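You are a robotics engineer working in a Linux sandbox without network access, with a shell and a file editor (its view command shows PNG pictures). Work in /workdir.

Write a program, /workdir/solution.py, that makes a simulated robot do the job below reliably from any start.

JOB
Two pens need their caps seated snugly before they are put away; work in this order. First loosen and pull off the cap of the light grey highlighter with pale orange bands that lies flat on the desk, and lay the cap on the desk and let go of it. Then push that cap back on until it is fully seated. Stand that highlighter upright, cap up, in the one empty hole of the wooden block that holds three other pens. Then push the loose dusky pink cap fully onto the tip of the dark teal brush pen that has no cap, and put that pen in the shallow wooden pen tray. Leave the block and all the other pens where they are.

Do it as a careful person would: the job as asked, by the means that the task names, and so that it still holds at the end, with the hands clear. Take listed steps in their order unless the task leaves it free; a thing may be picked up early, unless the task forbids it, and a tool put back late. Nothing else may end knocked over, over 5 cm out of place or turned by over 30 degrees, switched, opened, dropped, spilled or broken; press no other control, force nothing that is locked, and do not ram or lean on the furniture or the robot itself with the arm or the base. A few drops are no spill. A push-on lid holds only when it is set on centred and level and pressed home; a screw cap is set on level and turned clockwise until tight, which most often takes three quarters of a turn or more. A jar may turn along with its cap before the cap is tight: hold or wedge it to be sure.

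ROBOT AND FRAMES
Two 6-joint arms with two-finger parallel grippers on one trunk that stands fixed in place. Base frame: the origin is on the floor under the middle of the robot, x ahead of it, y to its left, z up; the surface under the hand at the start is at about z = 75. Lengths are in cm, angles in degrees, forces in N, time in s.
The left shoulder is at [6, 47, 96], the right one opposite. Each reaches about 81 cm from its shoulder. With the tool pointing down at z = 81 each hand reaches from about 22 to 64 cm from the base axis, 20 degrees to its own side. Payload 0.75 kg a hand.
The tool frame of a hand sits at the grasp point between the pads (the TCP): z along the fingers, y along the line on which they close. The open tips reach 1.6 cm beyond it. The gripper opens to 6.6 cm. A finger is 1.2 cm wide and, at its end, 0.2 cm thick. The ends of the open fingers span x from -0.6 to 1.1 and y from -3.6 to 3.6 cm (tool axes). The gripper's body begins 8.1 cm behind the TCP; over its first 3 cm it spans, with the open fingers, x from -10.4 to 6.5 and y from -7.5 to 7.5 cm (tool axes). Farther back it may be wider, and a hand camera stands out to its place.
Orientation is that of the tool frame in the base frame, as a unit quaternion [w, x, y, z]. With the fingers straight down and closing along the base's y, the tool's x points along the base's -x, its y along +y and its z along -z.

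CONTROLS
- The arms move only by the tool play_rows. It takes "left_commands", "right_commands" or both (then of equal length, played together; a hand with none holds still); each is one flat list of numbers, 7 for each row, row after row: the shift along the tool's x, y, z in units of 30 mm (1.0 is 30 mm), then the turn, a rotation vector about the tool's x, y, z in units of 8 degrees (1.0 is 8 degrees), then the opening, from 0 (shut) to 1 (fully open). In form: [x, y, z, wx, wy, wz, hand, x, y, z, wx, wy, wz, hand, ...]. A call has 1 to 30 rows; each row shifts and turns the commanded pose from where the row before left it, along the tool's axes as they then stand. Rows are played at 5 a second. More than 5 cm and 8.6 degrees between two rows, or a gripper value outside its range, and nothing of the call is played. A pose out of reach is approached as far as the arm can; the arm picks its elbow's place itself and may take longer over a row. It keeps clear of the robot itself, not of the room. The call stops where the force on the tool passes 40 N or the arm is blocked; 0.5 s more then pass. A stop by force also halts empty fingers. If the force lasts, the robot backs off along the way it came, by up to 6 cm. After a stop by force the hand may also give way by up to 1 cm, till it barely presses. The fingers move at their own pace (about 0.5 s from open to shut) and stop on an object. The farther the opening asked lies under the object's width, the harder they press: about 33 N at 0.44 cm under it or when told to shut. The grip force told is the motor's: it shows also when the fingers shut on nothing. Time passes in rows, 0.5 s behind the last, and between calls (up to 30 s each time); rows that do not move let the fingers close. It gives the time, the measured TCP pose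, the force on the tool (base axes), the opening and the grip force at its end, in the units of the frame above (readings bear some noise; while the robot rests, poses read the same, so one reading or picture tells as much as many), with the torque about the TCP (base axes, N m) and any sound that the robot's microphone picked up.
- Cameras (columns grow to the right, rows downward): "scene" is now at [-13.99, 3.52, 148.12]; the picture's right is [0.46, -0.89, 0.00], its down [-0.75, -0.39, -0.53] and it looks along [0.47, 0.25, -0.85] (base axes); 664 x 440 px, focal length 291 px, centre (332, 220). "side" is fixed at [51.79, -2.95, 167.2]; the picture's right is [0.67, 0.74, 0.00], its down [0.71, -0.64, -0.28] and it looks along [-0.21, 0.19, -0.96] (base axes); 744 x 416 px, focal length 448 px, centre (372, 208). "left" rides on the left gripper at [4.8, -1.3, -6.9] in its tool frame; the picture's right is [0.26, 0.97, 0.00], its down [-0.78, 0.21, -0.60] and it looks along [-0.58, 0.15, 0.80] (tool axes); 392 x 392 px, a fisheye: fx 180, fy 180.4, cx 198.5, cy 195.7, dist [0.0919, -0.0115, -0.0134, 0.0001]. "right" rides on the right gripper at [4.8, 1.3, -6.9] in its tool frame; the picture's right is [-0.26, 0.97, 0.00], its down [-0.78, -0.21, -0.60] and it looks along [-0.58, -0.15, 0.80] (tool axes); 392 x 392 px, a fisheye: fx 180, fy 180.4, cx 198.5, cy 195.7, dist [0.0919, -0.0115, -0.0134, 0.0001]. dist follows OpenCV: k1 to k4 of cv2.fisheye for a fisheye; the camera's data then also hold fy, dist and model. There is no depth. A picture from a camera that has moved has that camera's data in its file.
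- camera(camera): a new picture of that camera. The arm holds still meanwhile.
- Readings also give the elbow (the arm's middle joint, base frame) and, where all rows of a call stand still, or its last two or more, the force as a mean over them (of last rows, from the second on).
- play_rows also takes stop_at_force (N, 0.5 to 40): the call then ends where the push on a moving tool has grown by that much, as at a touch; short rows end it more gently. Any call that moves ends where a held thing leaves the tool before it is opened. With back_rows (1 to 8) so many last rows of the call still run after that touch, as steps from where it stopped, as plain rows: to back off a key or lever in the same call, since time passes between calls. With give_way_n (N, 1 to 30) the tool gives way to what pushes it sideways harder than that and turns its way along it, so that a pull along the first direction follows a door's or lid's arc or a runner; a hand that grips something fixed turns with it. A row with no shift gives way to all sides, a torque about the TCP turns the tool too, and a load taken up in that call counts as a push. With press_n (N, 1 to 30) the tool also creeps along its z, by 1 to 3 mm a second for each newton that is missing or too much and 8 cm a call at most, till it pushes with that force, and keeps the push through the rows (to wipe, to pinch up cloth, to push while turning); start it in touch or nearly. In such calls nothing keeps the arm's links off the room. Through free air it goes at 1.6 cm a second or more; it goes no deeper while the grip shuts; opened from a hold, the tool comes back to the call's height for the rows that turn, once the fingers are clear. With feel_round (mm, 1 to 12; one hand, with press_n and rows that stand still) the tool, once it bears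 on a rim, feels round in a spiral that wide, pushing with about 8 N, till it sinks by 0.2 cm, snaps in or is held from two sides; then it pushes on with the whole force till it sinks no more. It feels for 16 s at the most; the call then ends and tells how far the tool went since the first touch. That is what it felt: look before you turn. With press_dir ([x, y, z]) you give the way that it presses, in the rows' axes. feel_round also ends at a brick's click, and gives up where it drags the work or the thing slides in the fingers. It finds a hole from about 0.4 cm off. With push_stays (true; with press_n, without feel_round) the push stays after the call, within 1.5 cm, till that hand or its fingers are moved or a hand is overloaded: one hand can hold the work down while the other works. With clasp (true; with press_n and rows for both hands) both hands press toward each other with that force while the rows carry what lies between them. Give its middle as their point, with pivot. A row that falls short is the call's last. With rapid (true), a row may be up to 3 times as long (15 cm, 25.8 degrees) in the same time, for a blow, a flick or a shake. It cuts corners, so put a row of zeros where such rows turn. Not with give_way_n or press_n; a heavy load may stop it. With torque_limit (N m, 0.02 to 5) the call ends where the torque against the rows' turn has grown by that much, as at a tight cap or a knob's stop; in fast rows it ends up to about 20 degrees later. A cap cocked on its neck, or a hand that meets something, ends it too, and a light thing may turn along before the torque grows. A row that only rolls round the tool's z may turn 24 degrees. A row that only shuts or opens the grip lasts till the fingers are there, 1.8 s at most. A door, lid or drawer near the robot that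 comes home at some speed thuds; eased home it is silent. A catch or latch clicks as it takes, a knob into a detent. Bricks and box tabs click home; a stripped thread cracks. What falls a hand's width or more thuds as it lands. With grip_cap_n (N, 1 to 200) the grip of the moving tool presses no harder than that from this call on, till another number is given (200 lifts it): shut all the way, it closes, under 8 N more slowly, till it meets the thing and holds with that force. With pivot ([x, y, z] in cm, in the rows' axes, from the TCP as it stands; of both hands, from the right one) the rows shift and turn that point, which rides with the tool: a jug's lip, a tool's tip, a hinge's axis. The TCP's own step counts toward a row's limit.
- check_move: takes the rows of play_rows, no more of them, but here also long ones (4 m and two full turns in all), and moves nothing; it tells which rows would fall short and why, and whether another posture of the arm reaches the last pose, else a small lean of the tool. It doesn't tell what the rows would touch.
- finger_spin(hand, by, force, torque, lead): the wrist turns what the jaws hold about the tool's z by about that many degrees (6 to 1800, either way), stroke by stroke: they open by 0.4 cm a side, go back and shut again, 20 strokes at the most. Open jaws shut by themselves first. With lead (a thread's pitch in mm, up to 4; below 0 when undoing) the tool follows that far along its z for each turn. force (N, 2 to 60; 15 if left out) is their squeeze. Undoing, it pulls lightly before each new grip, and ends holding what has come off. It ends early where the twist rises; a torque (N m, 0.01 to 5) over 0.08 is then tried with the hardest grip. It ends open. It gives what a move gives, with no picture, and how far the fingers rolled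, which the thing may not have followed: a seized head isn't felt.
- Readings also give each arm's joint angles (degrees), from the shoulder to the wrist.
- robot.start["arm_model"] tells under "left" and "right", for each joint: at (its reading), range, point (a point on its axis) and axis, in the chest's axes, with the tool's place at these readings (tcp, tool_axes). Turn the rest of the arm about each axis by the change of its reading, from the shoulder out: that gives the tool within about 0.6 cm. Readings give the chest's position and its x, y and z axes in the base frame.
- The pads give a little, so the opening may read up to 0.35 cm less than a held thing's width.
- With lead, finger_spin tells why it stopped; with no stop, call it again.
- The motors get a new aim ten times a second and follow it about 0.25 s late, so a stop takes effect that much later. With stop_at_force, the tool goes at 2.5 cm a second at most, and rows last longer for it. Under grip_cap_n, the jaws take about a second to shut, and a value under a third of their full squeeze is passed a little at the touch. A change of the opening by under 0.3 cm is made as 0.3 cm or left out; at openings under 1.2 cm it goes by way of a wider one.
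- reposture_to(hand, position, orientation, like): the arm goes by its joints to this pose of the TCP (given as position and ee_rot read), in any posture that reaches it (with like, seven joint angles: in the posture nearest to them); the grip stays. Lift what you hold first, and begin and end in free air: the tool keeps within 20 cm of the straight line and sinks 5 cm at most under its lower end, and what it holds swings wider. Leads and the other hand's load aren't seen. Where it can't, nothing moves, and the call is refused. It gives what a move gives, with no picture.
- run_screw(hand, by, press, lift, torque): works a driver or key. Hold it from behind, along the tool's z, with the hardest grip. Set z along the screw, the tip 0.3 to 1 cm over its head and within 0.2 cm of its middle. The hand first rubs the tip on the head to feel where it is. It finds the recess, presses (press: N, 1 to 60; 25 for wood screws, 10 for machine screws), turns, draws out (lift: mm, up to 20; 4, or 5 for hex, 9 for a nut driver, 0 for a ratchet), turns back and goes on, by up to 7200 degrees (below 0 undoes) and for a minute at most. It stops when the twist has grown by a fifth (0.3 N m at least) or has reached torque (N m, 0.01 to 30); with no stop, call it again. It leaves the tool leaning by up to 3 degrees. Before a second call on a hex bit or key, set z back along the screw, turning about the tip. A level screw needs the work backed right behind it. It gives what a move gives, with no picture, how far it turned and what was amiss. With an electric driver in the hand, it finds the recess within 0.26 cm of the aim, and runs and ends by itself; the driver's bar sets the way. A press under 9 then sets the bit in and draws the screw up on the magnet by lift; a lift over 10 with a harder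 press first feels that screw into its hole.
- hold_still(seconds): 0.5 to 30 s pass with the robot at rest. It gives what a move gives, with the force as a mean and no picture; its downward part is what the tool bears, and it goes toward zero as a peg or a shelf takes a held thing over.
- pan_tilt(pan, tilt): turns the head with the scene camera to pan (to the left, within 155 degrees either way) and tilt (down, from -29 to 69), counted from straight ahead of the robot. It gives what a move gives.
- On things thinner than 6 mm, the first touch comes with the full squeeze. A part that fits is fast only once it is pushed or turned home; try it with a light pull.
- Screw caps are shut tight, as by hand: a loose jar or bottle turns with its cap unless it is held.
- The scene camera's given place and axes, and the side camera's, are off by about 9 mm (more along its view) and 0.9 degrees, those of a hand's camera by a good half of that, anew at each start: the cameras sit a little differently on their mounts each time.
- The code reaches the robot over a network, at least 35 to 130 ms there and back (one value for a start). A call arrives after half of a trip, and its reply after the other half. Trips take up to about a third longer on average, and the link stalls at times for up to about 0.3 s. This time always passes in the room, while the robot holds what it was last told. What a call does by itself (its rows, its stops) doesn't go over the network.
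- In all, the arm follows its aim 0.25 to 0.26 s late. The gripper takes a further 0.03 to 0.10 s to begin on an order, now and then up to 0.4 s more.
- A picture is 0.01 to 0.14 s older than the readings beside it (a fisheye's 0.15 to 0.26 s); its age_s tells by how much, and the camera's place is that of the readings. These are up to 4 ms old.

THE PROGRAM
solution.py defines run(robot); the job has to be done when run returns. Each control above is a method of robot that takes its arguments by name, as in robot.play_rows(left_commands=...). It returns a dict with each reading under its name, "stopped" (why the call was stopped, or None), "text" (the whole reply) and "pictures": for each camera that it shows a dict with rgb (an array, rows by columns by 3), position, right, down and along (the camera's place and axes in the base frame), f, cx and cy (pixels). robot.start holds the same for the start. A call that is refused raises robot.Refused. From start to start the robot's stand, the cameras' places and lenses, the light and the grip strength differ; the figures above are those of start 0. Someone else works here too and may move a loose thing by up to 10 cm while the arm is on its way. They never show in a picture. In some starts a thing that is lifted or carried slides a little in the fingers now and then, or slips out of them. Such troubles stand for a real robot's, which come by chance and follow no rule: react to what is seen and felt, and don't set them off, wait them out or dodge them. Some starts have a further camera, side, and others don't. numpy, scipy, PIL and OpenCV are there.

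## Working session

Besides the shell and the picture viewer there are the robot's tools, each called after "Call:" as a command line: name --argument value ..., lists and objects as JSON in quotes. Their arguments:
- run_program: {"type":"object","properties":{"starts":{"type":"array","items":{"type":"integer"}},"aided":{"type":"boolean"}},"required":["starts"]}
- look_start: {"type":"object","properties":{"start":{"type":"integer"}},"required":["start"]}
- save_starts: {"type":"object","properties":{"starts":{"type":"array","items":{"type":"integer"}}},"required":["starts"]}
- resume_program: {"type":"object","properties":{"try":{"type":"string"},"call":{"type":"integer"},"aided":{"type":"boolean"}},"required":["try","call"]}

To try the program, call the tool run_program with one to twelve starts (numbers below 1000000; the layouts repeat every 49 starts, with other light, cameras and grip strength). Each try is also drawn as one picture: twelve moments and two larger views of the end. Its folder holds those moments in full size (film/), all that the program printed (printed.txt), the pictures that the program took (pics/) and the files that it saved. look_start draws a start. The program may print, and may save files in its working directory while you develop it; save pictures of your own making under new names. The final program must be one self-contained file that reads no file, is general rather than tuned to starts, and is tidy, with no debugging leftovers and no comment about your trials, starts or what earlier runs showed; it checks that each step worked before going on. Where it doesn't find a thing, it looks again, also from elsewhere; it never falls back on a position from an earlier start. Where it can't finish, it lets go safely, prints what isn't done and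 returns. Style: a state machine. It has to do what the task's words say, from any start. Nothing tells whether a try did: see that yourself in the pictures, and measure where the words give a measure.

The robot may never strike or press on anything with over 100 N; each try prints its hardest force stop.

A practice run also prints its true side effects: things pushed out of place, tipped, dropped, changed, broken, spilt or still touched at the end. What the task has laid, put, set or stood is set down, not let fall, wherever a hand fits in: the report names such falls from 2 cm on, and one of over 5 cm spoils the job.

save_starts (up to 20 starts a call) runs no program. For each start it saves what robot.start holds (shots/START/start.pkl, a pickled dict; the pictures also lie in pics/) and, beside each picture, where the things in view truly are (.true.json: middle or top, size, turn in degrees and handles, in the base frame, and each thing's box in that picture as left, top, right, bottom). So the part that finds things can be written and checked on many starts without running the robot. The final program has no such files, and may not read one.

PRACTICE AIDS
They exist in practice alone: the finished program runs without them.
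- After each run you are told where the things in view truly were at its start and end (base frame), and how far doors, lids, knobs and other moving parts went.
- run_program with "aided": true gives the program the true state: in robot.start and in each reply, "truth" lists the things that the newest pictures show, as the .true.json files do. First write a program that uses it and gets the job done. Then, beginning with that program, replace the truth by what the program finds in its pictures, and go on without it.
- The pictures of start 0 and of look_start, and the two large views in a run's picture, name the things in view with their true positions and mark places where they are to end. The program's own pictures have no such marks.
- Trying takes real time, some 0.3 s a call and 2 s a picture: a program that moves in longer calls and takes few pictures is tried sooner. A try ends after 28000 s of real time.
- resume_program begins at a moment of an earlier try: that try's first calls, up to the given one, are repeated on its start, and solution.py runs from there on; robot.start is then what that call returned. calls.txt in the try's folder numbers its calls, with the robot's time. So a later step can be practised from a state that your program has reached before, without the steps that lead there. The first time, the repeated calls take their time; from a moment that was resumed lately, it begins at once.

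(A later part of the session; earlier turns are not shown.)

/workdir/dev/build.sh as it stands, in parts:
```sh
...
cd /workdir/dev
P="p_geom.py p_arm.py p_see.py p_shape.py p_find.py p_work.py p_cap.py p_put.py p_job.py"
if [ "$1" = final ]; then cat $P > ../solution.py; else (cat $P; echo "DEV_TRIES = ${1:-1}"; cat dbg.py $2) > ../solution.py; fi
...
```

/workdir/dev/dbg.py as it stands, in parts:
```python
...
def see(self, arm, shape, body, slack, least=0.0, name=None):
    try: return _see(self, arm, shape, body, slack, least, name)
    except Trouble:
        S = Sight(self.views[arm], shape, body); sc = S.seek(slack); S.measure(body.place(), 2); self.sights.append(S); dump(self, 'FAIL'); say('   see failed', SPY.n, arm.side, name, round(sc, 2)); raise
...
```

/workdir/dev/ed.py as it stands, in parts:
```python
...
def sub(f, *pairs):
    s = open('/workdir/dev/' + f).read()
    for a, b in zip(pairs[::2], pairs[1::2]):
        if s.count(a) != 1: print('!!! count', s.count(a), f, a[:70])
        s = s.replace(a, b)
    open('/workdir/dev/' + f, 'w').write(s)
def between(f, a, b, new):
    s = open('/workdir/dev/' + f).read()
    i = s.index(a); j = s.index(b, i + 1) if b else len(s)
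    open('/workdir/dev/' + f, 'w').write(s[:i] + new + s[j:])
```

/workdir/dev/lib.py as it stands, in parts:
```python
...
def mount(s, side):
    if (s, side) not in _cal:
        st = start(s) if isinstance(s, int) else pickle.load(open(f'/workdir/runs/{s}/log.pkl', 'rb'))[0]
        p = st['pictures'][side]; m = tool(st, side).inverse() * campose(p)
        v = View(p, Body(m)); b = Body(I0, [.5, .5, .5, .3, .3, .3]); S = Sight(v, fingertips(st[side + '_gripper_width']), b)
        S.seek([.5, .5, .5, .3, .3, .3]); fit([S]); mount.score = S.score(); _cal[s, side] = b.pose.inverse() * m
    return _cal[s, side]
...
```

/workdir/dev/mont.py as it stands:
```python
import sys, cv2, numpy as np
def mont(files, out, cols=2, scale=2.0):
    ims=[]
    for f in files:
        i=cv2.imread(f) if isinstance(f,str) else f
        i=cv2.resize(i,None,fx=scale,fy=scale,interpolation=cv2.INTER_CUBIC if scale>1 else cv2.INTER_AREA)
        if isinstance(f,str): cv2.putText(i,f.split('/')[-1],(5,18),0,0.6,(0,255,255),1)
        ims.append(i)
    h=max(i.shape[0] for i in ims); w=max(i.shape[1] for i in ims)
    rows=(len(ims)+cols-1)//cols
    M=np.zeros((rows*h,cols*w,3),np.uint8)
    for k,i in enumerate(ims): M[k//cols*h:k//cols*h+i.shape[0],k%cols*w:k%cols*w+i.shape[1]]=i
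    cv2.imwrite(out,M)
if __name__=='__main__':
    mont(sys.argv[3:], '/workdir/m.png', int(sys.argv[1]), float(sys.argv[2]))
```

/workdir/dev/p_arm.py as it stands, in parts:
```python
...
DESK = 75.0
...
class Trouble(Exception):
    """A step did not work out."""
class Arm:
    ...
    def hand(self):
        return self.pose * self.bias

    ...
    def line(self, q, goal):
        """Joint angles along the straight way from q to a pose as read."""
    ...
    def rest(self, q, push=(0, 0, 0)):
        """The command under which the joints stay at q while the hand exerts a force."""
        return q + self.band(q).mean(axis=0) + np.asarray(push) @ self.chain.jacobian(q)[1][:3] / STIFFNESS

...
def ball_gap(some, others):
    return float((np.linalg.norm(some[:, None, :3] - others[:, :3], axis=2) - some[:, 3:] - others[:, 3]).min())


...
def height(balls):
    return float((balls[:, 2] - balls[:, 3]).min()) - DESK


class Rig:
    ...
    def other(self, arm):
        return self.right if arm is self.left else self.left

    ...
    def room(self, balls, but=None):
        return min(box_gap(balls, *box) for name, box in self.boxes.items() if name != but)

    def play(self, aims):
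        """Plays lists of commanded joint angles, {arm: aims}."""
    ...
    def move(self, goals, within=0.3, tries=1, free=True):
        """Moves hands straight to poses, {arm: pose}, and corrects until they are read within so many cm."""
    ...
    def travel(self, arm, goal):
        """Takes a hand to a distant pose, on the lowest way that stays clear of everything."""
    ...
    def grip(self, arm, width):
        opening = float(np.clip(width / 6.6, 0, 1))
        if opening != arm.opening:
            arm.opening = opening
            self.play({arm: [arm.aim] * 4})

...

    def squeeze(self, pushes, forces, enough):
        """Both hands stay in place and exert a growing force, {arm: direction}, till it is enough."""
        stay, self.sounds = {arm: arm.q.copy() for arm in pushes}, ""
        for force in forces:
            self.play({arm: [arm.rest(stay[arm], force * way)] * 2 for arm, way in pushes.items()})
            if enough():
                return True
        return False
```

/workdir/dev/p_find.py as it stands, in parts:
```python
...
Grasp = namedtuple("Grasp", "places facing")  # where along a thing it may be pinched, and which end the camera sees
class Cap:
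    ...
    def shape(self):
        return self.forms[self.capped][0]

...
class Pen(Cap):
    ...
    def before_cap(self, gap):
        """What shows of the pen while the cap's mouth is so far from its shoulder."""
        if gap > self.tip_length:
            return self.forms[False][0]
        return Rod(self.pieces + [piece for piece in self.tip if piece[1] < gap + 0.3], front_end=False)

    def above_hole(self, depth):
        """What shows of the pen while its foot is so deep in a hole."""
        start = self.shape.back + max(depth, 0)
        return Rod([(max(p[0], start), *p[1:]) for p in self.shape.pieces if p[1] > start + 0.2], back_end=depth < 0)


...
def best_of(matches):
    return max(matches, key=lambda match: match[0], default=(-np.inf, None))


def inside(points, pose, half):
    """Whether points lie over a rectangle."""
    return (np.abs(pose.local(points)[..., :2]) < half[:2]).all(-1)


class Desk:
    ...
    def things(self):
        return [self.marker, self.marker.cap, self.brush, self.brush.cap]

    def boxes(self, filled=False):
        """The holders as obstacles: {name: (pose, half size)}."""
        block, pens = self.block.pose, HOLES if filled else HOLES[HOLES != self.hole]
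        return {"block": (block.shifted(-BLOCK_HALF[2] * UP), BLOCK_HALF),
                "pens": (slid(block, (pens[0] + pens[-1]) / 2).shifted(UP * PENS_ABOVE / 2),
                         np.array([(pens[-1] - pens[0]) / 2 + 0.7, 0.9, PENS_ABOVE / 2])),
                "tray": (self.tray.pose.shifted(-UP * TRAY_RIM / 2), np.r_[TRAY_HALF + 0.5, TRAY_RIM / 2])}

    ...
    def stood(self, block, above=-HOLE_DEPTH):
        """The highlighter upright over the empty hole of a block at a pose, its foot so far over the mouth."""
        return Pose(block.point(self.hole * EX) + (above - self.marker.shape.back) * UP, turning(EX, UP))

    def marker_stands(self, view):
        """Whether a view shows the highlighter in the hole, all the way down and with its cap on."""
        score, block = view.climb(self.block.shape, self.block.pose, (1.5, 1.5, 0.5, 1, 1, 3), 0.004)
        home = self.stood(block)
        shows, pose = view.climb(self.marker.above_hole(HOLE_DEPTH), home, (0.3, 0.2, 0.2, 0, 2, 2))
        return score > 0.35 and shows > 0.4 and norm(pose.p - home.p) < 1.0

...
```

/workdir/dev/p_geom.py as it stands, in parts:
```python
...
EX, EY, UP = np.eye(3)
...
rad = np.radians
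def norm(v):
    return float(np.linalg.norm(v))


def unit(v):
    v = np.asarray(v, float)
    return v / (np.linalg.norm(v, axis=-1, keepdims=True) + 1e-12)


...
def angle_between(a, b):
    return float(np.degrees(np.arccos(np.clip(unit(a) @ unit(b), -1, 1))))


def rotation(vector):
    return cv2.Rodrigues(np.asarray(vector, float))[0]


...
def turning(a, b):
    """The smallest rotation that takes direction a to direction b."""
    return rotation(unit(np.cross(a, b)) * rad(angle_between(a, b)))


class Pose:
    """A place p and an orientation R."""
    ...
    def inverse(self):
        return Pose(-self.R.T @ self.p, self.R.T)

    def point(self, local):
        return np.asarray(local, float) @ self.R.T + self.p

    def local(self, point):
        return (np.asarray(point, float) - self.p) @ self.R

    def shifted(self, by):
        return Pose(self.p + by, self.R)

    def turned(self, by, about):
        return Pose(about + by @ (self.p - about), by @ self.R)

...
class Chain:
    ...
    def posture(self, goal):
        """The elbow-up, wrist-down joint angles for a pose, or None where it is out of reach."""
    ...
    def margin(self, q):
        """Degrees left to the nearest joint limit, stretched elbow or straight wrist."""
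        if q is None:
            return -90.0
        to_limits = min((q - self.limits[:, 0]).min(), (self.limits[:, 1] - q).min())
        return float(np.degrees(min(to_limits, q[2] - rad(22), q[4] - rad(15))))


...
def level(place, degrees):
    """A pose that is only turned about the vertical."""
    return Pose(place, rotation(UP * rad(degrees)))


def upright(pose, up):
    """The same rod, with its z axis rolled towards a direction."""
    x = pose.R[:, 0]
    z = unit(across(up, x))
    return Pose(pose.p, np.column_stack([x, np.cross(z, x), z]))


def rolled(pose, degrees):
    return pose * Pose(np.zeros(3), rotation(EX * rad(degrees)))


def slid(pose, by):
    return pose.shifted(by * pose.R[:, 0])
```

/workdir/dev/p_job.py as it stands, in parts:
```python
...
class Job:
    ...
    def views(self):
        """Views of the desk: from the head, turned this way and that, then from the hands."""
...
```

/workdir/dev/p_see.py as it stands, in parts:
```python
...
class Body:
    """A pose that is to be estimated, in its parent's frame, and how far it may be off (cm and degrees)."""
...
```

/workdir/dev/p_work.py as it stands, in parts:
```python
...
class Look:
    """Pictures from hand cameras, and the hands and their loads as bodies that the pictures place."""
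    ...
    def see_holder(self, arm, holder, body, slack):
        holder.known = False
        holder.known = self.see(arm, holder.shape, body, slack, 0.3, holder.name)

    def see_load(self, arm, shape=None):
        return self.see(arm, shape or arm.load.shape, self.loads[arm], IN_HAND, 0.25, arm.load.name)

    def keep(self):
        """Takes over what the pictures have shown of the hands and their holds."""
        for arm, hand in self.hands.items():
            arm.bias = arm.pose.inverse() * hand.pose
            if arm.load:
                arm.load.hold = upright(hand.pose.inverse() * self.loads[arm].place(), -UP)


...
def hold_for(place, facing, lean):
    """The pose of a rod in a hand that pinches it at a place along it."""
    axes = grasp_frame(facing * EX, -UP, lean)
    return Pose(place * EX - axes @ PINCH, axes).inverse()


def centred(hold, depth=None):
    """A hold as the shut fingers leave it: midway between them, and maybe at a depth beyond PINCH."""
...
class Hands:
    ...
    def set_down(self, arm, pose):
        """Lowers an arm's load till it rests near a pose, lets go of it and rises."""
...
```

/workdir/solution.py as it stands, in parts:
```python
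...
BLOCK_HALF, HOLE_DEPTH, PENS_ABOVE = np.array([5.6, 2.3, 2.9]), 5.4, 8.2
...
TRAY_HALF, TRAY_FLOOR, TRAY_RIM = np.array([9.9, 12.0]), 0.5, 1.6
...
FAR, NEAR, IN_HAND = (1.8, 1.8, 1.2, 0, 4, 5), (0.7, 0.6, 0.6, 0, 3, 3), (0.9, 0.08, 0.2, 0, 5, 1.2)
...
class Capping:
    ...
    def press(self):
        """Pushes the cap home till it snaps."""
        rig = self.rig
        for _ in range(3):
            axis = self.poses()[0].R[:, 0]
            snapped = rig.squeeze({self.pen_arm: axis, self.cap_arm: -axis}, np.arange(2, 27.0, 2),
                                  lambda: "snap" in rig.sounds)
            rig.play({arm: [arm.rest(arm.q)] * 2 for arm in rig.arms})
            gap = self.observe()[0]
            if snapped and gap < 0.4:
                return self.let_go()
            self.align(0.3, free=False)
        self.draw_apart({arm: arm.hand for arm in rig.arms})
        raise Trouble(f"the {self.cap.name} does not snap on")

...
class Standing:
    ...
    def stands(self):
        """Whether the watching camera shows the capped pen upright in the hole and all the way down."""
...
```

```bash
cd /workdir/dev; cat lib.py t8.py; head -30 t8.out; ls ../runs | tail -8
```

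```text
import sys, os, pickle, json, glob, time
for f in os.environ.get('PARTS', 'p_geom p_arm p_see p_shape p_find p_work p_cap p_put p_job').split():
    exec(compile(open(f'/workdir/dev/{f}.py').read(), f + '.py', 'exec'))
np.set_printoptions(precision=2, suppress=True, linewidth=200)
from mont import mont
def tool(rep, side):
    w, x, y, z = rep[side + '_ee_rot']; return Pose(rep[side + '_position'], Rotation.from_quat([x, y, z, w]).as_matrix())
def campose(p):
    return Pose(p['position'], Rotation.from_matrix(np.array([p['right'], p['down'], p['along']]).T).as_matrix())
def shots(folder):
    """(n, side, picture, last readings, truth)"""
    st, log = pickle.load(open(f'/workdir/runs/{folder}/log.pkl', 'rb'))
    last = st; out = [(0, c, p, st, {t['name']: t for t in st.get('truth', [])}) for c, p in st['pictures'].items()]
    for n, name, kw, rep in log:
        if 'left_position' in rep: last = rep
        for c, p in rep.get('pictures', {}).items(): out.append((n, c, p, last, {t['name']: t for t in rep.get('truth', [])}))
    return out
def start(s): return pickle.load(open(f'/workdir/shots/{s}/start.pkl', 'rb'))
def overlay(view, items, Z=3, reach=2.5, crop=None, text=''):
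    im = cv2.resize(np.ascontiguousarray(view.rgb[..., ::-1].astype(np.uint8)), None, fx=Z, fy=Z, interpolation=cv2.INTER_CUBIC)
    cs, _ = cv2.findContours(cv2.resize((view.clear > .5).astype(np.uint8), None, fx=Z, fy=Z, interpolation=cv2.INTER_NEAREST), cv2.RETR_LIST, cv2.CHAIN_APPROX_NONE)
    cv2.drawContours(im, cs, -1, (200, 120, 0), 1)
    allp = []
    for shape, pose in items:
        S = Sight(view, shape, Body(pose)); S.measure(pose, reach); px = S.outline(pose)[1]; allp.append(px)
        for p, t, g in zip(px, S.targets, np.sqrt(S.weights / shape.weight)):
            a = tuple(np.round(((p + .5) * Z - .5) * 16).clip(-1e5, 1e5).astype(int).tolist()); b = tuple(np.round(((t + .5) * Z - .5) * 16).clip(-1e5, 1e5).astype(int).tolist())
            if g > .25: cv2.line(im, a, b, (255, 0, 255), 1, cv2.LINE_AA, 4)
            cv2.circle(im, a, 20, (0, int(255 * min(1, 2 * g)), int(255 * min(1, 2 - 2 * g))), -1, cv2.LINE_AA, 4)
    if crop:
        allp = np.vstack(allp); c = (np.clip(allp, 0, np.array(view.rgb.shape[1::-1])).max(0) + np.clip(allp, 0, np.array(view.rgb.shape[1::-1])).min(0)) / 2 * Z
        im = cv2.getRectSubPix(im, (int(crop[0] * Z), int(crop[1] * Z)), (float(round(c[0])) + .5, float(round(c[1])) + .5))
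    cv2.putText(im, text, (4, 14), 0, .45, (0, 0, 0), 3); cv2.putText(im, text, (4, 14), 0, .45, (255, 255, 255), 1)
    return im
def filepic(path):
    p = json.load(open(path + '.json')); p['rgb'] = np.ascontiguousarray(cv2.imread(path + '.png')[..., ::-1]); return p
I0 = Pose([0, 0, 0], np.eye(3))
_cal = {}
def mount(s, side):
    if (s, side) not in _cal:
        st = start(s) if isinstance(s, int) else pickle.load(open(f'/workdir/runs/{s}/log.pkl', 'rb'))[0]
        p = st['pictures'][side]; m = tool(st, side).inverse() * campose(p)
        v = View(p, Body(m)); b = Body(I0, [.5, .5, .5, .3, .3, .3]); S = Sight(v, fingertips(st[side + '_gripper_width']), b)
        S.seek([.5, .5, .5, .3, .3, .3]); fit([S]); mount.score = S.score(); _cal[s, side] = b.pose.inverse() * m
    return _cal[s, side]
def rectify(view, pose, x0, x1, S=60, half=1.0):
    e = pose.local(view.camera.place().p); t = unit(np.cross(EX, e))
    xs = np.arange(x0, x1, 1 / S); ys = np.arange(-half, half, 1 / S)
    P = pose.point(xs[None, :, None] * EX + ys[:, None, None] * t)
    im = cv2.remap(np.ascontiguousarray(view.rgb[..., ::-1].astype(np.uint8)), view.pixels(P).astype(np.float32), None, cv2.INTER_CUBIC)
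    return im
def drawprof(im, rod, x0, S=60, half=1.0):
    im = im.copy()
    for a, b, r0, r1, c in rod.pieces:
        for sg in (1, -1): cv2.line(im, (int((a - x0) * S), int((half + sg * r0) * S)), (int((b - x0) * S), int((half + sg * r1) * S)), (0, 255, 0), 1)
        cv2.line(im, (int((a - x0) * S), int((half + r0) * S)), (int((a - x0) * S), int((half + r0) * S) + 8), (0, 255, 0), 1)
    for k in range(int(np.ceil(x0)), int(x0 + im.shape[1] / S) + 1):
        cv2.line(im, (int((k - x0) * S), 0), (int((k - x0) * S), 8), (0, 0, 0), 1); cv2.putText(im, str(k), (int((k - x0) * S) + 2, 14), 0, .4, (0, 0, 0), 1)
    return im
def tagged(folder):
    st, log = pickle.load(open(f'/workdir/runs/{folder}/log.pkl', 'rb')); last = st; out = {}
    for n, name, kw, rep in log:
        if 'left_position' in rep: last = rep
        if name == 'camera': out[kw.get('tag', n), kw['camera']] = (rep['pictures'][kw['camera']], last)
    return out

def handview(s, p, last, c, slack=(1,1,.6,3,3,3)):
    hand = Body(tool(last, c), slack); v = View(p, Body(mount(s, c), parent=hand)); w = last[c + '_gripper_width']
    for sign in (1, -1):
        H = (FINGER_HULL + [0, w / 2, 0]) * [1, sign, 1]; v.hide(hand.pose.point(H))
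    return v, hand
def picof(run, n):
    calls = [int(l.split()[0]) for l in open(f'/workdir/runs/{run}/calls.txt') if l.split()[-1] == 'camera']
    fs = sorted((f for f in glob.glob(f'/workdir/runs/{run}/pics/*.png') if not os.path.basename(f).startswith('000')), key=lambda f: int(os.path.basename(f).split('_')[0]))
    return filepic(fs[calls.index(n)][:-4])
from lib import *
import sys
from multiprocessing import Pool
SH=json.load(open('shifts.json'))
def shift(s): return SH[str(s if str(s) in SH else s%49)]
def pics():
    out={}
    for d in sorted(glob.glob('/workdir/runs/0*_start*')):
        s=int(d.split('start')[1]); fs=sorted(glob.glob(d+'/pics/*scene.png'))
        if int(d.split('/')[-1][:3])>=10 and len(fs)>1: out['r',s]=fs[1][:-4]
    for d in glob.glob('/workdir/shots/*'):
        s=int(d.split('/')[-1]); out['s',s]=glob.glob(d+'/pics/*scene.png')[0][:-4]
    return out
def hd(p): return np.degrees(np.arctan2(p.R[1,0],p.R[0,0]))
def one(item):
    (k,s),f=item; p=filepic(f); v=View(p,Body(camera_pose(p))); d=Desk(); sh=shift(s); t=time.time(); o=f'{k}{s:<4}'
    if d.find_block(v):
        e=norm(d.block.pose.point(d.hole*EX)[:2]-(52,4.1+sh)); a=abs(abs(hd(d.block.pose))-90)
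        o+=f' block {v.rate(d.block.shape,d.block.pose):.2f} {e:4.1f}{"!!" if e>3.5 or a>8 or abs(d.hole)<3 else "  "}'
    else: o+=' block --       '
    if d.find_tray(v):
        e=norm(d.tray.pose.p[:2]-(33,26+sh)); a=abs(abs(hd(d.tray.pose))-90)
        o+=f' tray {v.rate(d.tray.shape,d.tray.pose):.2f} {e:4.1f}{"!!" if e>3.5 or a<84 else "  "}'
    else: o+=' tray --       '
    d.block.pose=level((52,8+sh,80.8),90); d.tray.pose=d.tray.pose or level((33,26+sh,76.6),0)
    for th,c,h in ((d.marker,(54.2,-3+sh),0),(d.brush,(54.05,23+sh),180),(d.brush.cap,(35.6,7+sh),180)):
        if d.find(th,v):
            e=norm(th.pose.point(th.shape.centre)[:2]-c); a=abs((hd(th.pose)-h+180)%360-180)
            o+=f' {th.name[:5]} {v.rate(th.shape,th.pose):.2f} {e:4.1f}{"!!" if e>4 else "<>" if a>90 else "  "}'
        else: o+=f' {th.name[:5]} --       '
    return o+f' {time.time()-t:.0f}s'
if __name__=='__main__':
    cv2.setNumThreads(1)
    P=[i for i in sorted(pics().items()) if i[0][0] in sys.argv[1] and (len(sys.argv)<3 or str(i[0][1]) in sys.argv[2:])]
    with Pool(2) as pool:
        for o in pool.imap(one,P): print(o,flush=True)
r0    block 0.75  1.6   tray 0.63  1.9   highl 0.65  2.1   brush 0.52  2.5   pink  0.76  1
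r1    block 0.73  1.2   tray 0.53  1.0   highl 0.67  2.1   brush 0.76  1.5   pink  0.79  1
r3    block 0.71  1.0   tray 0.57  0.7   highl 0.63  0.3   brush 0.49  0.1   pink  0.73  0
r4    block 0.72  2.2   tray 0.63  2.3   highl 0.65  2.5   brush 0.61  2.5   pink  0.74  2
r5    block 0.73  2.3   tray 0.56  1.8   highl 0.66  1.4   brush 0.75  1.6   pink  0.76  1
r11   block 0.66  2.3   tray 0.66  1.4   highl 0.67  3.0   brush 0.48  2.0<> pink  0.72  2
r16   block 0.72  1.3   tray 0.58  1.3   highl 0.66  0.4   brush 0.79  1.2   pink  0.77  0
r18   block 0.70  1.5   tray 0.46  2.7   highl 0.66  0.7   brush 0.69  0.9   pink  0.75  1
s0    block 0.74  1.4   tray 0.65  1.9   highl 0.65  2.0   brush 0.55  2.3   pink  0.77  1
s1    block 0.75  0.7   tray 0.51  0.7   highl 0.65  1.9   brush 0.77  0.9   pink  0.78  1
s2    block 0.59  2.4   tray 0.68  2.2   highl 0.55  2.0   brush 0.64  2.9   pink  0.77  2
s3    block 0.69  1.0   tray 0.58  0.9   highl 0.63  0.4   brush 0.48  1.0<> pink  0.73  0
s4    block 0.70  2.1   tray 0.58  2.4   highl 0.64  2.3   brush 0.58  2.4   pink  0.76  2
s5    block 0.67  2.3   tray 0.55  1.9   highl 0.63  1.4   brush 0.78  1.7   pink  0.77  1
s6    block 0.71  1.3   tray 0.60  0.7   highl 0.63  0.6   brush 0.72  0.5   pink  0.78  0
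s7    block 0.67  0.8   tray 0.63  1.1   highl 0.66  1.5   brush 0.49  1.6   pink  0.71  1
s8    block 0.75  1.6   tray 0.58  1.6   highl 0.50  0.9   brush 0.71  1.1   pink  0.76  1
s9    block 0.75  1.4   tray 0.57  0.5   highl 0.54  1.5   brush 0.76  0.3   pink  0.76  0
s10   block 0.67  2.1   tray 0.64  1.0   highl 0.67  2.6   brush 0.59  2.0   pink  0.75  1
s11   block 0.57  2.0   tray 0.66  1.4   highl 0.65  2.7   brush 0.45  2.5   pink  0.74  2
s12   block 0.62  2.2   tray 0.49  3.2   highl 0.62  1.6   brush 0.70  2.1   pink  0.78  2
s13   block 0.71  1.0   tray 0.59  0.7   highl 0.65  0.9   brush 0.55  0.8   pink  0.74  0
s14   block 0.72  1.8   tray 0.49  2.7   highl 0.66  1.9   brush 0.68  2.3   pink  0.69  2
s15   block 0.73  0.7   tray 0.63  0.4   highl 0.66  1.4   brush 0.68  1.0   pink  0.81  0
s16   block 0.75  0.9   tray 0.59  1.1   highl 0.66  0.1   brush 0.76  0.8   pink  0.81  0
s17   block 0.67  1.4   tray 0.59  1.2   highl 0.48  1.9   brush 0.47  1.4   pink  0.71  1
s18   block 0.71  1.3   tray 0.60  1.2   highl 0.65  0.8   brush 0.66  1.2<> pink  0.74  0
s19   block 0.67  1.8   tray 0.57  1.2   highl 0.66  1.9   brush 0.47  1.7   pink  0.65  1
s20   block 0.69  2.9   tray 0.51  2.2   highl 0.53  2.3   brush --        pink  0.70  2.2
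s21   block 0.73  1.8   tray 0.68  1.2   highl 0.65  2.2   brush 0.58  2.0   pink  0.77  1
015_start0
015_start1
016_start0
016_start1
017_start1
017_start11
017_start4
017_start5
```

View /workdir/start0/pics/000_side.png

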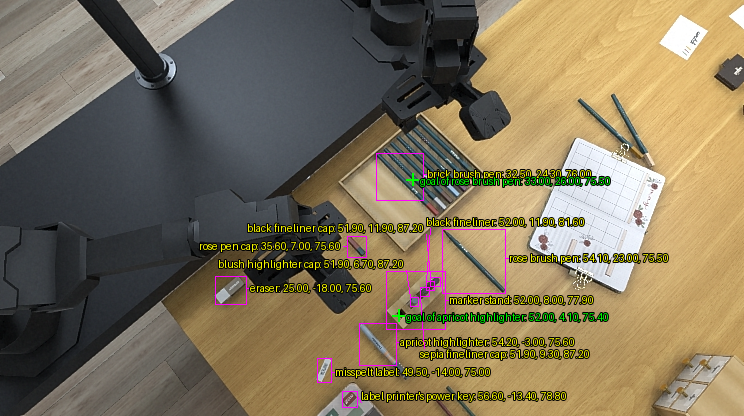

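```bash
cd /workdir/dev; cat ed.py; cat > p_cap.py <<'EOF'


# ---------------------------------------------------------------- pulling a cap off and pushing it on

class Capping:
    """One hand holds a pen and the other its cap, face to face over the desk."""

    def __init__(self, hands, pen, pen_arm):
        self.hands, self.rig, self.pen, self.cap = hands, hands.rig, pen, pen.cap
        self.pen_arm, self.cap_arm = pen_arm, hands.rig.other(pen_arm)

    def poses(self):
        return self.pen_arm.hand * self.pen.hold, self.cap_arm.hand * self.cap.hold

    def misfit(self):
        """The cap's mouth against the pen's shoulder: cm along the pen, cm aside, degrees of tilt."""
        pen, cap = self.poses()
        mouth = pen.local(cap.p)
        return mouth[0], norm(mouth[1:]), angle_between(pen.R[:, 0], cap.R[:, 0])

    def joined(self):
        """Whether the cap in the one hand may be over the tip in the other."""
        if self.cap_arm.load is not self.cap:
            return False
        gap, aside, _ = self.misfit()
        return -2 < gap < self.pen.tip_length + 1 and aside < 2

    def plan(self):
        """Poses of pen and cap, joined, that both arms reach well and that their cameras see from two sides."""
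        clearance, best = self.hands.desk.clearance(), (-np.inf, None, None)
        towards = 90 * self.cap_arm.outward[1]
        for x, y, turn in product((30, 36), (-14, -8, -2, 4, 10), (-20, 0, 20)):
            frame, options = level((x, y, DESK + 9), towards + turn), []
            for arm, thing in ((self.pen_arm, self.pen), (self.cap_arm, self.cap)):
                options.append([])
                for roll in range(-60, 61, 15):
                    pose = rolled(frame, roll)
                    q = arm.chain.posture(pose * thing.hold.inverse())
                    if arm.chain.margin(q) < 3:
                        continue
                    balls = arm.balls(q, 2.0, loaded=False)
                    if height(balls) > 3.5 and self.rig.room(balls) > 2.5:
                        backdrop = clearance(pose.point([[0, 0, -9 / pose.R[2, 2]]]))[0]
                        options[-1].append((min(arm.chain.margin(q), 22), min(backdrop, 5), roll, pose, balls))
            for pen, cap in product(*options):
                worth = (min(pen[0], cap[0]) + pen[1] + cap[1] + min(clearance(frame.p[None])[0], 8)
                         - 0.15 * abs(abs(pen[2] - cap[2]) - 90))
                if 70 < abs(pen[2] - cap[2]) < 110 and worth > best[0] and ball_gap(pen[4], cap[4]) > 1.2:
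                    best = (worth, pen[3], cap[3])
        if best[1] is None:
            raise Trouble("there is no room for both hands to work")
        return best[1:]

    def clasp(self):
        """The empty hand takes hold of the cap that is on the pen."""
        rig, arm, pen, cap = self.rig, self.cap_arm, self.pen, self.cap
        cap.hold = hold_for(cap.grasp.places[0], cap.grasp.facing, 28)
        pen_pose, cap_pose = self.plan()
        rig.travel(self.pen_arm, pen_pose * pen.hold.inverse())
        rig.grip(arm, 5.0)
        rig.travel(arm, cap_pose.shifted(7 * cap_pose.R[:, 2]) * cap.hold.inverse())
        for above, width, slack in ((3, 4.5, FAR), (1.2, 3.0, NEAR), (-0.15, 3.0, NEAR), (-0.15, 2.2, NEAR)):
            look = Look(rig, self.pen_arm, arm)
            look.see_load(self.pen_arm)
            look.see(arm, pen.shape, look.loads[self.pen_arm], slack, 0.35, pen.name)
            look.keep()
            seat = upright(self.poses()[0], cap_pose.R[:, 2])
            rig.grip(arm, width)
            rig.move({arm: seat.shifted(above * seat.R[:, 2]) * cap.hold.inverse()}, 0.12, 2)
        rig.grip(arm, 0)
        if not 0.6 < arm.width < 1.7:
            raise Trouble(f"the fingers missed the {cap.name}")
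        cap.hold = centred(arm.hand.inverse() * self.poses()[0])
        arm.load, pen.capped, pen.in_doubt = cap, False, True

    def observe(self, slack=NEAR, close=True):
        """Both cameras look at both things. Gives the misfit, and whether both cameras saw it."""
        pen_arm, cap_arm = self.pen_arm, self.cap_arm
        look, showing = Look(self.rig, pen_arm, cap_arm), self.pen.before_cap(self.misfit()[0])
        look.see_load(pen_arm, showing)
        look.see_load(cap_arm)
        look.see(cap_arm, showing, look.loads[pen_arm], slack, 0.25, self.pen.name)
        from_both_sides = close and look.see(pen_arm, self.cap.shape, look.loads[cap_arm], slack, 0.3)
        look.keep()
        return *self.misfit(), from_both_sides

    def align(self, gap, free=True):
        """Takes the cap onto the pen's axis, its mouth so far from the shoulder."""
        pen, cap = self.poses()
        goal = self.cap_arm.hand.turned(turning(cap.R[:, 0], pen.R[:, 0]), cap.p).shifted(pen.point(gap * EX) - cap.p)
        self.rig.move({self.cap_arm: goal}, 0.1, 2 if free else 1, free)

    def draw_apart(self, stays=None):
        """Draws the cap straight off the tip, starting from poses of the hands."""
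        goals = dict(stays or {arm: arm.hand for arm in self.rig.arms})
        goals[self.cap_arm] = goals[self.cap_arm].shifted(self.poses()[0].R[:, 0] * (self.pen.tip_length + 2.5))
        self.rig.move(goals, free=False)

    def pull_off(self):
        rig, axis = self.rig, self.poses()[0].R[:, 0]
        stays = {arm: arm.hand for arm in rig.arms}
        parted = rig.squeeze({self.pen_arm: -axis, self.cap_arm: axis}, np.arange(2, 21.0),
                             lambda: "pop" in rig.sounds or self.misfit()[0] > 1.2)
        if not parted:
            self.let_go()
            raise Trouble(f"the {self.cap.name} does not come off")
        self.draw_apart(stays)
        if self.observe(close=False)[0] < self.pen.tip_length:
            raise Trouble(f"the {self.cap.name} is not clear of the pen")
        self.pen.in_doubt = False

    def meet(self):
        """Brings pen and cap face to face."""
        pen_pose, cap_pose = self.plan()
        self.rig.travel(self.pen_arm, pen_pose * self.pen.hold.inverse())
        self.rig.travel(self.cap_arm, slid(cap_pose, self.pen.tip_length + 2.8) * self.cap.hold.inverse())
        self.observe(FAR, False)

    def thread(self):
        """Slides the cap over the tip by sight: on while they are in line, back where the rim catches."""
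        wanted = clear = self.pen.tip_length + 0.7
        self.pen.in_doubt = True
        for _ in range(24):
            self.align(wanted, free=wanted > self.pen.tip_length)
            gap, aside, tilt, from_both_sides = self.observe()
            if gap < 0.55 and aside < 0.25:
                return
            if aside > 0.35:
                wanted = clear
            elif gap > wanted + 0.45:
                wanted = min(gap + 0.6, clear)
            elif tilt < 2.5 and (aside < 0.12 and from_both_sides if wanted == clear else aside < 0.17):
                wanted = max(min(wanted, gap) - 1.2, 0.1)
        raise Trouble(f"the {self.cap.name} does not go over the tip")

    def press(self):
        """Pushes the cap home till it snaps, and leaves it on the pen."""
        rig = self.rig
        for _ in range(3):
            axis = self.poses()[0].R[:, 0]
            snapped = rig.squeeze({self.pen_arm: axis, self.cap_arm: -axis}, np.arange(2, 27.0, 2),
                                  lambda: "snap" in rig.sounds, beyond=2)
            rig.play({arm: [arm.rest(arm.q)] * 2 for arm in rig.arms})
            if self.observe()[0] < 0.4 and snapped:
                self.let_go()
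                self.pen.in_doubt = False
                return
            self.align(0.3, free=False)
        raise Trouble(f"the {self.cap.name} does not snap on")

    def let_go(self):
        """The cap stays on the pen, and its hand withdraws."""
        arm, away = self.cap_arm, self.poses()[1].R @ [0.4, 0, 1]
        arm.load, self.pen.capped = None, True
        self.rig.play({arm: [arm.rest(arm.q)] * 2 for arm in self.rig.arms})
        self.rig.grip(arm, 3.5)
        self.rig.move({arm: arm.hand.shifted(6 * away)}, free=False)
EOF
grep -n "snap\|pop" ../runs/017_start4/log.txt | head; grep -n "MISFIT" ../runs/017_start4/log.txt | head -40
```

```text
import sys
def sub(f, *pairs):
    s = open('/workdir/dev/' + f).read()
    for a, b in zip(pairs[::2], pairs[1::2]):
        if s.count(a) != 1: print('!!! count', s.count(a), f, a[:70])
        s = s.replace(a, b)
    open('/workdir/dev/' + f, 'w').write(s)
def between(f, a, b, new):
    s = open('/workdir/dev/' + f).read()
    i = s.index(a); j = s.index(b, i + 1) if b else len(s)
    open('/workdir/dev/' + f, 'w').write(s[:i] + new + s[j:])
44:  !! 53 play_rows None ['heard: pop']
114:  !! 119 play_rows None ['heard: snap']
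293:  !! 270 play_rows None ['heard: snap']
49:  MISFIT [4.25 0.43 1.73 0.  ] true gap 4.58
88:  MISFIT [4.5  0.85 4.21 0.  ] true gap 4.4
93:  MISFIT [3.09 0.29 2.34 1.  ] true gap 2.98
98:  MISFIT [2.97 0.04 0.74 1.  ] true gap 2.78
103:  MISFIT [1.97 0.25 0.38 1.  ] true gap 1.89
108:  MISFIT [1.88 0.16 0.62 1.  ] true gap 1.79
113:  MISFIT [0.55 0.06 0.55 1.  ] true gap 0.48
118:  MISFIT [0.08 0.04 0.98 1.  ] true gap -0.02
237:  MISFIT [6.4  0.97 4.08 0.  ] true gap 6.45
242:  MISFIT [4.48 0.19 5.7  1.  ] true gap 4.37
247:  MISFIT [4.74 0.2  1.13 1.  ] true gap 4.63
252:  MISFIT [4.57 0.03 0.39 1.  ] true gap 4.44
257:  MISFIT [3.19 0.33 0.48 1.  ] true gap 3.29
262:  MISFIT [3.29 0.12 0.22 1.  ] true gap 3.4
267:  MISFIT [2.5  0.26 0.74 1.  ] true gap 2.65
272:  MISFIT [2.49 0.27 2.13 1.  ] true gap 2.56
277:  MISFIT [ 2.11  0.08 10.66  1.  ] true gap 2.09
282:  MISFIT [1.76 0.09 1.36 1.  ] true gap 1.81
287:  MISFIT [0.72 0.03 1.64 1.  ] true gap 0.77
292:  MISFIT [0.15 0.02 0.37 1.  ] true gap 0.21
297:  MISFIT [-0.07  0.06  1.26  1.  ] true gap 0.03
```

```bash
cd /workdir/dev; python - <<'EOF'
from ed import *
sub('p_cap.py', '''                                  lambda: "snap" in rig.sounds, beyond=2)''', '''                                  lambda: "snap" in rig.sounds)''',
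 'if gap < 0.55 and aside < 0.25:', 'if gap < 0.7 and aside < 0.25:')
between('p_arm.py', '    def squeeze(', None, '''    def squeeze(self, pushes, forces, enough):
        """Both hands stay in place and exert a growing force, {arm: direction}, one step more than is enough."""
        stay, self.sounds = {arm: arm.q.copy() for arm in pushes}, ""
        for force in forces:
            reached = enough()
            self.play({arm: [arm.rest(stay[arm], force * way)] * 2 for arm, way in pushes.items()})
            if reached:
                break
        return enough()
''')
EOF
cat > p_put.py <<'EOF'


# ---------------------------------------------------------------- putting the pens away

STANDING_GRASP = Grasp((-2.0,), -1, (28, 22))
HOLDER_FAR, HOLDER_NEAR = (1.8, 1.8, 1.2, 3, 3, 5), (0.5, 0.5, 0.5, 2, 2, 2)
HOLDER_SLACK = (0.5, 0.5, 0.02, 0.2, 0.2, 3)


class Standing:
    """One hand stands the highlighter in the block's empty hole while the other one's camera watches from the side."""

    def __init__(self, hands, arm):
        self.hands, self.rig, self.desk = hands, hands.rig, hands.desk
        self.pen, self.arm, self.watcher = hands.desk.marker, arm, hands.rig.other(arm)
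        self.behind = None  # the direction from which the hand comes

    def mouth(self):
        return self.desk.block.pose.point(self.desk.hole * EX)

    def hand_at(self, above, behind):
        """The hand's pose that has the pen upright with its foot so far over the hole's mouth."""
        return upright(self.desk.stood(self.desk.block.pose, above), behind) * self.pen.hold.inverse()

    def misfit(self):
        """The pen against the hole: cm that its foot is over the mouth, cm aside at the mouth, degrees of tilt."""
        pen = self.arm.hand * self.pen.hold
        foot = pen.point(self.pen.shape.back * EX)
        nearest = pen.point(max(self.pen.shape.back, pen.local(self.mouth())[0]) * EX)
        return foot[2] - self.mouth()[2], norm((nearest - self.mouth())[:2]), angle_between(pen.R[:, 0], UP)

    def plan(self):
        def ease(behind):
            return min(self.hands.ease(self.arm, self.hand_at(above, behind), 2.6) for above in (4, 0, -HOLE_DEPTH))

        free_end = self.desk.block.pose.R[:, 0] * np.sign(self.desk.hole)
        worth, self.behind = best_of((ease(way) + 4 * way @ free_end, way) for way in map(heading, range(0, 360, 10)))
        if worth < 0:
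            raise Trouble("the hole is out of reach")

    def watch(self):
        """Takes the other hand's camera to where it sees the hole across the first one's line of sight."""
        arm, best = self.watcher, (-np.inf, None)
        self.plan()
        others = np.vstack([self.arm.balls(self.arm.chain.posture(self.hand_at(above, self.behind)))
                            for above in (4, -HOLE_DEPTH)])
        for turn, spin in product((-110, -95, -80, -65, 65, 80, 95, 110), range(-60, 61, 20)):
            way = rotation(UP * rad(turn)) @ -self.behind * np.cos(rad(38)) - UP * np.sin(rad(38))
            right = unit(np.cross(way, UP))
            axes = np.column_stack([right, np.cross(way, right), way]) @ rotation(UP * rad(spin)) @ rotation(EX * -0.4)
            goal = Pose(self.mouth() + 3 * UP - 20 * way, axes) * arm.mount.inverse()
            ease = self.hands.ease(arm, goal, 6.6)
            if ease > 0:
                balls = arm.balls(arm.chain.posture(goal), 6.6)
                room = min(ball_gap(balls, others), self.rig.room(balls), 5)
                best = best_of([best, (ease + 6 * room - 0.2 * abs(abs(turn) - 90) - 0.08 * abs(spin), goal)])
        if best[1] is None:
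            raise Trouble("the hole cannot be watched")
        self.rig.grip(arm, 6.6)
        self.rig.travel(arm, best[1])
        self.observe([arm], HOLDER_FAR)

    def observe(self, arms, slack):
        """Looks at the block, and with the holding hand also at the pen."""
        look, block = Look(self.rig, *arms), self.desk.block
        body = Body(block.pose, HOLDER_SLACK)
        for arm in arms:
            look.see_holder(arm, block, body, slack)
        if self.arm in arms:
            showing = self.pen.above_hole(-self.misfit()[0])
            look.see(self.watcher, showing, look.loads[self.arm], IN_SIGHT, 0.25, self.pen.name)
            look.see(self.arm, showing, look.loads[self.arm], (0.2, 0.08, 0.2, 0, 1, 1))
        look.keep()
        block.pose = body.pose
        self.rig.boxes.update(self.desk.boxes())
        return look

    def insert(self):
        """Lowers the pen into the hole by sight, going on only while it is in line."""
        rig, arm, both = self.rig, self.arm, [self.watcher, self.arm]
        self.plan()
        rig.travel(arm, self.hand_at(3.5, self.behind).shifted(2.5 * self.behind))
        self.observe(both, HOLDER_FAR)
        wanted = clear = 0.9
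        for _ in range(18):
            rig.move({arm: self.hand_at(wanted, self.behind)}, 0.1, 2 if wanted > 0 else 1, wanted > 0)
            self.observe(both, HOLDER_NEAR)
            above, aside, tilt = self.misfit()
            if above < 0.4 - HOLE_DEPTH and aside < 0.5:
                return
            if aside > 0.5 or (wanted < 0 and above > -0.3):
                wanted = clear
            elif wanted < 0 or (aside < 0.12 and tilt < 2.5):
                wanted = max(min(wanted, above) - 2.1, -HOLE_DEPTH)
        raise Trouble(f"the {self.pen.name} does not go into the hole")

    def lift_out(self):
        """Lifts the pen clear of the block, if it is in or at the hole."""
        above, aside, _ = self.misfit()
        if above < 2 and aside < 2.5:
            self.rig.move({self.arm: self.arm.hand.shifted((2.5 - above) * UP)}, free=False)

    def let_go(self):
        """Opens the hand, draws it back, and checks that the pen stands."""
        arm = self.arm
        self.rig.play({arm: [arm.rest(arm.q)]})
        arm.load, self.pen.last_place = None, self.mouth()
        self.rig.grip(arm, 2.8)
        self.rig.move({arm: arm.hand.shifted(6 * self.behind + 2 * UP)}, free=False)
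        if not self.desk.marker_stands(self.observe([self.watcher], HOLDER_NEAR).views[self.watcher]):
            raise Trouble(f"the {self.pen.name} does not stand in the hole")


class Laying:
    """One hand lays the brush pen on the free part of the tray's floor, by sight of the rim."""

    def __init__(self, hands, arm):
        self.hands, self.rig, self.desk = hands, hands.rig, hands.desk
        self.pen, self.arm, self.tray = hands.desk.brush, arm, hands.desk.tray.pose

    def leeway(self, pose):
        """How far the pen, at a pose in the tray's frame, is from the walls at its ends and from what is beside it."""
        points = self.pen.balls(pose)[:, :2]
        beside = min(points[:, 1].min() - self.desk.lane[0], self.desk.lane[1] - points[:, 1].max())
        return TRAY_HALF[0] - np.abs(points[:, 0]).max() - 0.5 * abs(pose.R[1, 0]), beside - self.pen.shape.radius

    def plan(self):
        """A pose for the pen in the tray's frame. Lying a little aslant, it has more room at its ends."""
        middle, best = (0, self.desk.lane.mean(), TRAY_FLOOR - TRAY_RIM + self.pen.shape.radius), (-np.inf, None)
        for slant, turn in product(range(-20, 21, 4), (0, 180)):
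            pose = slid(level(middle, slant + turn), -self.pen.shape.centre[0])
            ends, beside = self.leeway(pose)
            ease = self.hands.ease(self.arm, self.tray * pose * self.pen.hold.inverse())
            if beside > 0.5 and ease > 1:
                best = best_of([best, (min(beside, 1.8) + 2 * ends + 0.05 * ease, pose)])
        if best[1] is None:
            raise Trouble("the tray has no free place in reach")
        return best[1]

    def observe(self, slack):
        look, body = Look(self.rig, self.arm), Body(self.tray, HOLDER_SLACK)
        look.see_holder(self.arm, self.desk.tray, body, slack)
        if self.arm.load:
            look.see_load(self.arm)
        look.keep()
        self.tray = body.pose
        return look

    def lay(self):
        rig, arm, pen, place = self.rig, self.arm, self.pen, self.plan()
        rig.travel(arm, (self.tray * place).shifted(7 * UP) * pen.hold.inverse())
        for above, slack in ((3.5, HOLDER_FAR), (1.8, HOLDER_NEAR), (1.5, HOLDER_NEAR)):
            self.observe(slack)
            rig.move({arm: (self.tray * place).shifted(above * UP) * pen.hold.inverse()}, 0.15, 2)
        self.hands.set_down(arm, self.tray * place)
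        if not self.lies_inside(HOLDER_NEAR):
            raise Trouble(f"the {pen.name} lies on the tray's rim")

    def lies_inside(self, slack):
        """From above the tray: whether the capped pen lies within its walls."""
        pen = self.pen
        look, body = self.observe(slack), Body(pen.pose, (1, 1, 0.3, 0, 3, 5))
        look.see(self.arm, pen.shape, body, (1, 1, 0.3, 0, 2, 4), 0.45, pen.name)
        pen.pose = body.pose
        pen.last_place = pen.middle
        return inside(pen.balls(pen.pose)[:, :3], self.tray, TRAY_HALF + 0.2).all()
EOF
grep -n "leans\|Grasp(" p_*.py
```

```text
p_find.py:119:        marker_cap = Cap("highlighter's cap", MARKER_CAP, SLATE, Grasp((2.1,), -1))
p_find.py:120:        brush_cap = Cap("pink cap", BRUSH_CAP, PINK, Grasp((2.8,), -1))
p_find.py:121:        self.marker = Pen("highlighter", MARKER_BARREL, MARKER_TIP, marker_cap, GREY, Grasp((-3.5, -4.2, -5.0), 1))
p_find.py:122:        self.brush = Pen("brush pen", BRUSH_BARREL, BRUSH_TIP, brush_cap, TEAL, Grasp((-2.2, -1.6, -3.2), 1))
p_put.py:5:STANDING_GRASP = Grasp((-2.0,), -1, (28, 22))
p_work.py:101:    def plan_pick(self, arm, pose, grasp, leans=(28, 20, 10)):
p_work.py:104:        for (rank, place), lean, roll in product(enumerate(grasp.places), leans, (0, 10, -10, 18, -18)):
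p_work.py:180:    def bring_in_reach(self, arm, thing, grasp, leans=(28, 20, 10)):
p_work.py:187:            if self.plan_pick(arm, thing.pose, grasp, leans).hold:
p_work.py:189:            pick = best_of(self.plan_pick(helper, thing.pose, Grasp(anywhere, facing))
p_work.py:196:                self.lay(pick.arm, (arm, grasp, leans))
p_work.py:199:    def take(self, arm, thing, grasp=None, leans=(28, 20, 10)):
p_work.py:204:            self.bring_in_reach(arm, thing, grasp, leans)
p_work.py:205:            pick = self.plan_pick(arm, thing.pose, grasp, leans)
p_work.py:212:        """A pose on the open desk for an arm's load, from which (arm, grasp, leans) can take it again."""
p_work.py:239:        pose = self.free_place(arm, then or (arm, Grasp((thing.hold.local(PINCH)[0],), np.sign(thing.hold.R[0, 0]))))
```

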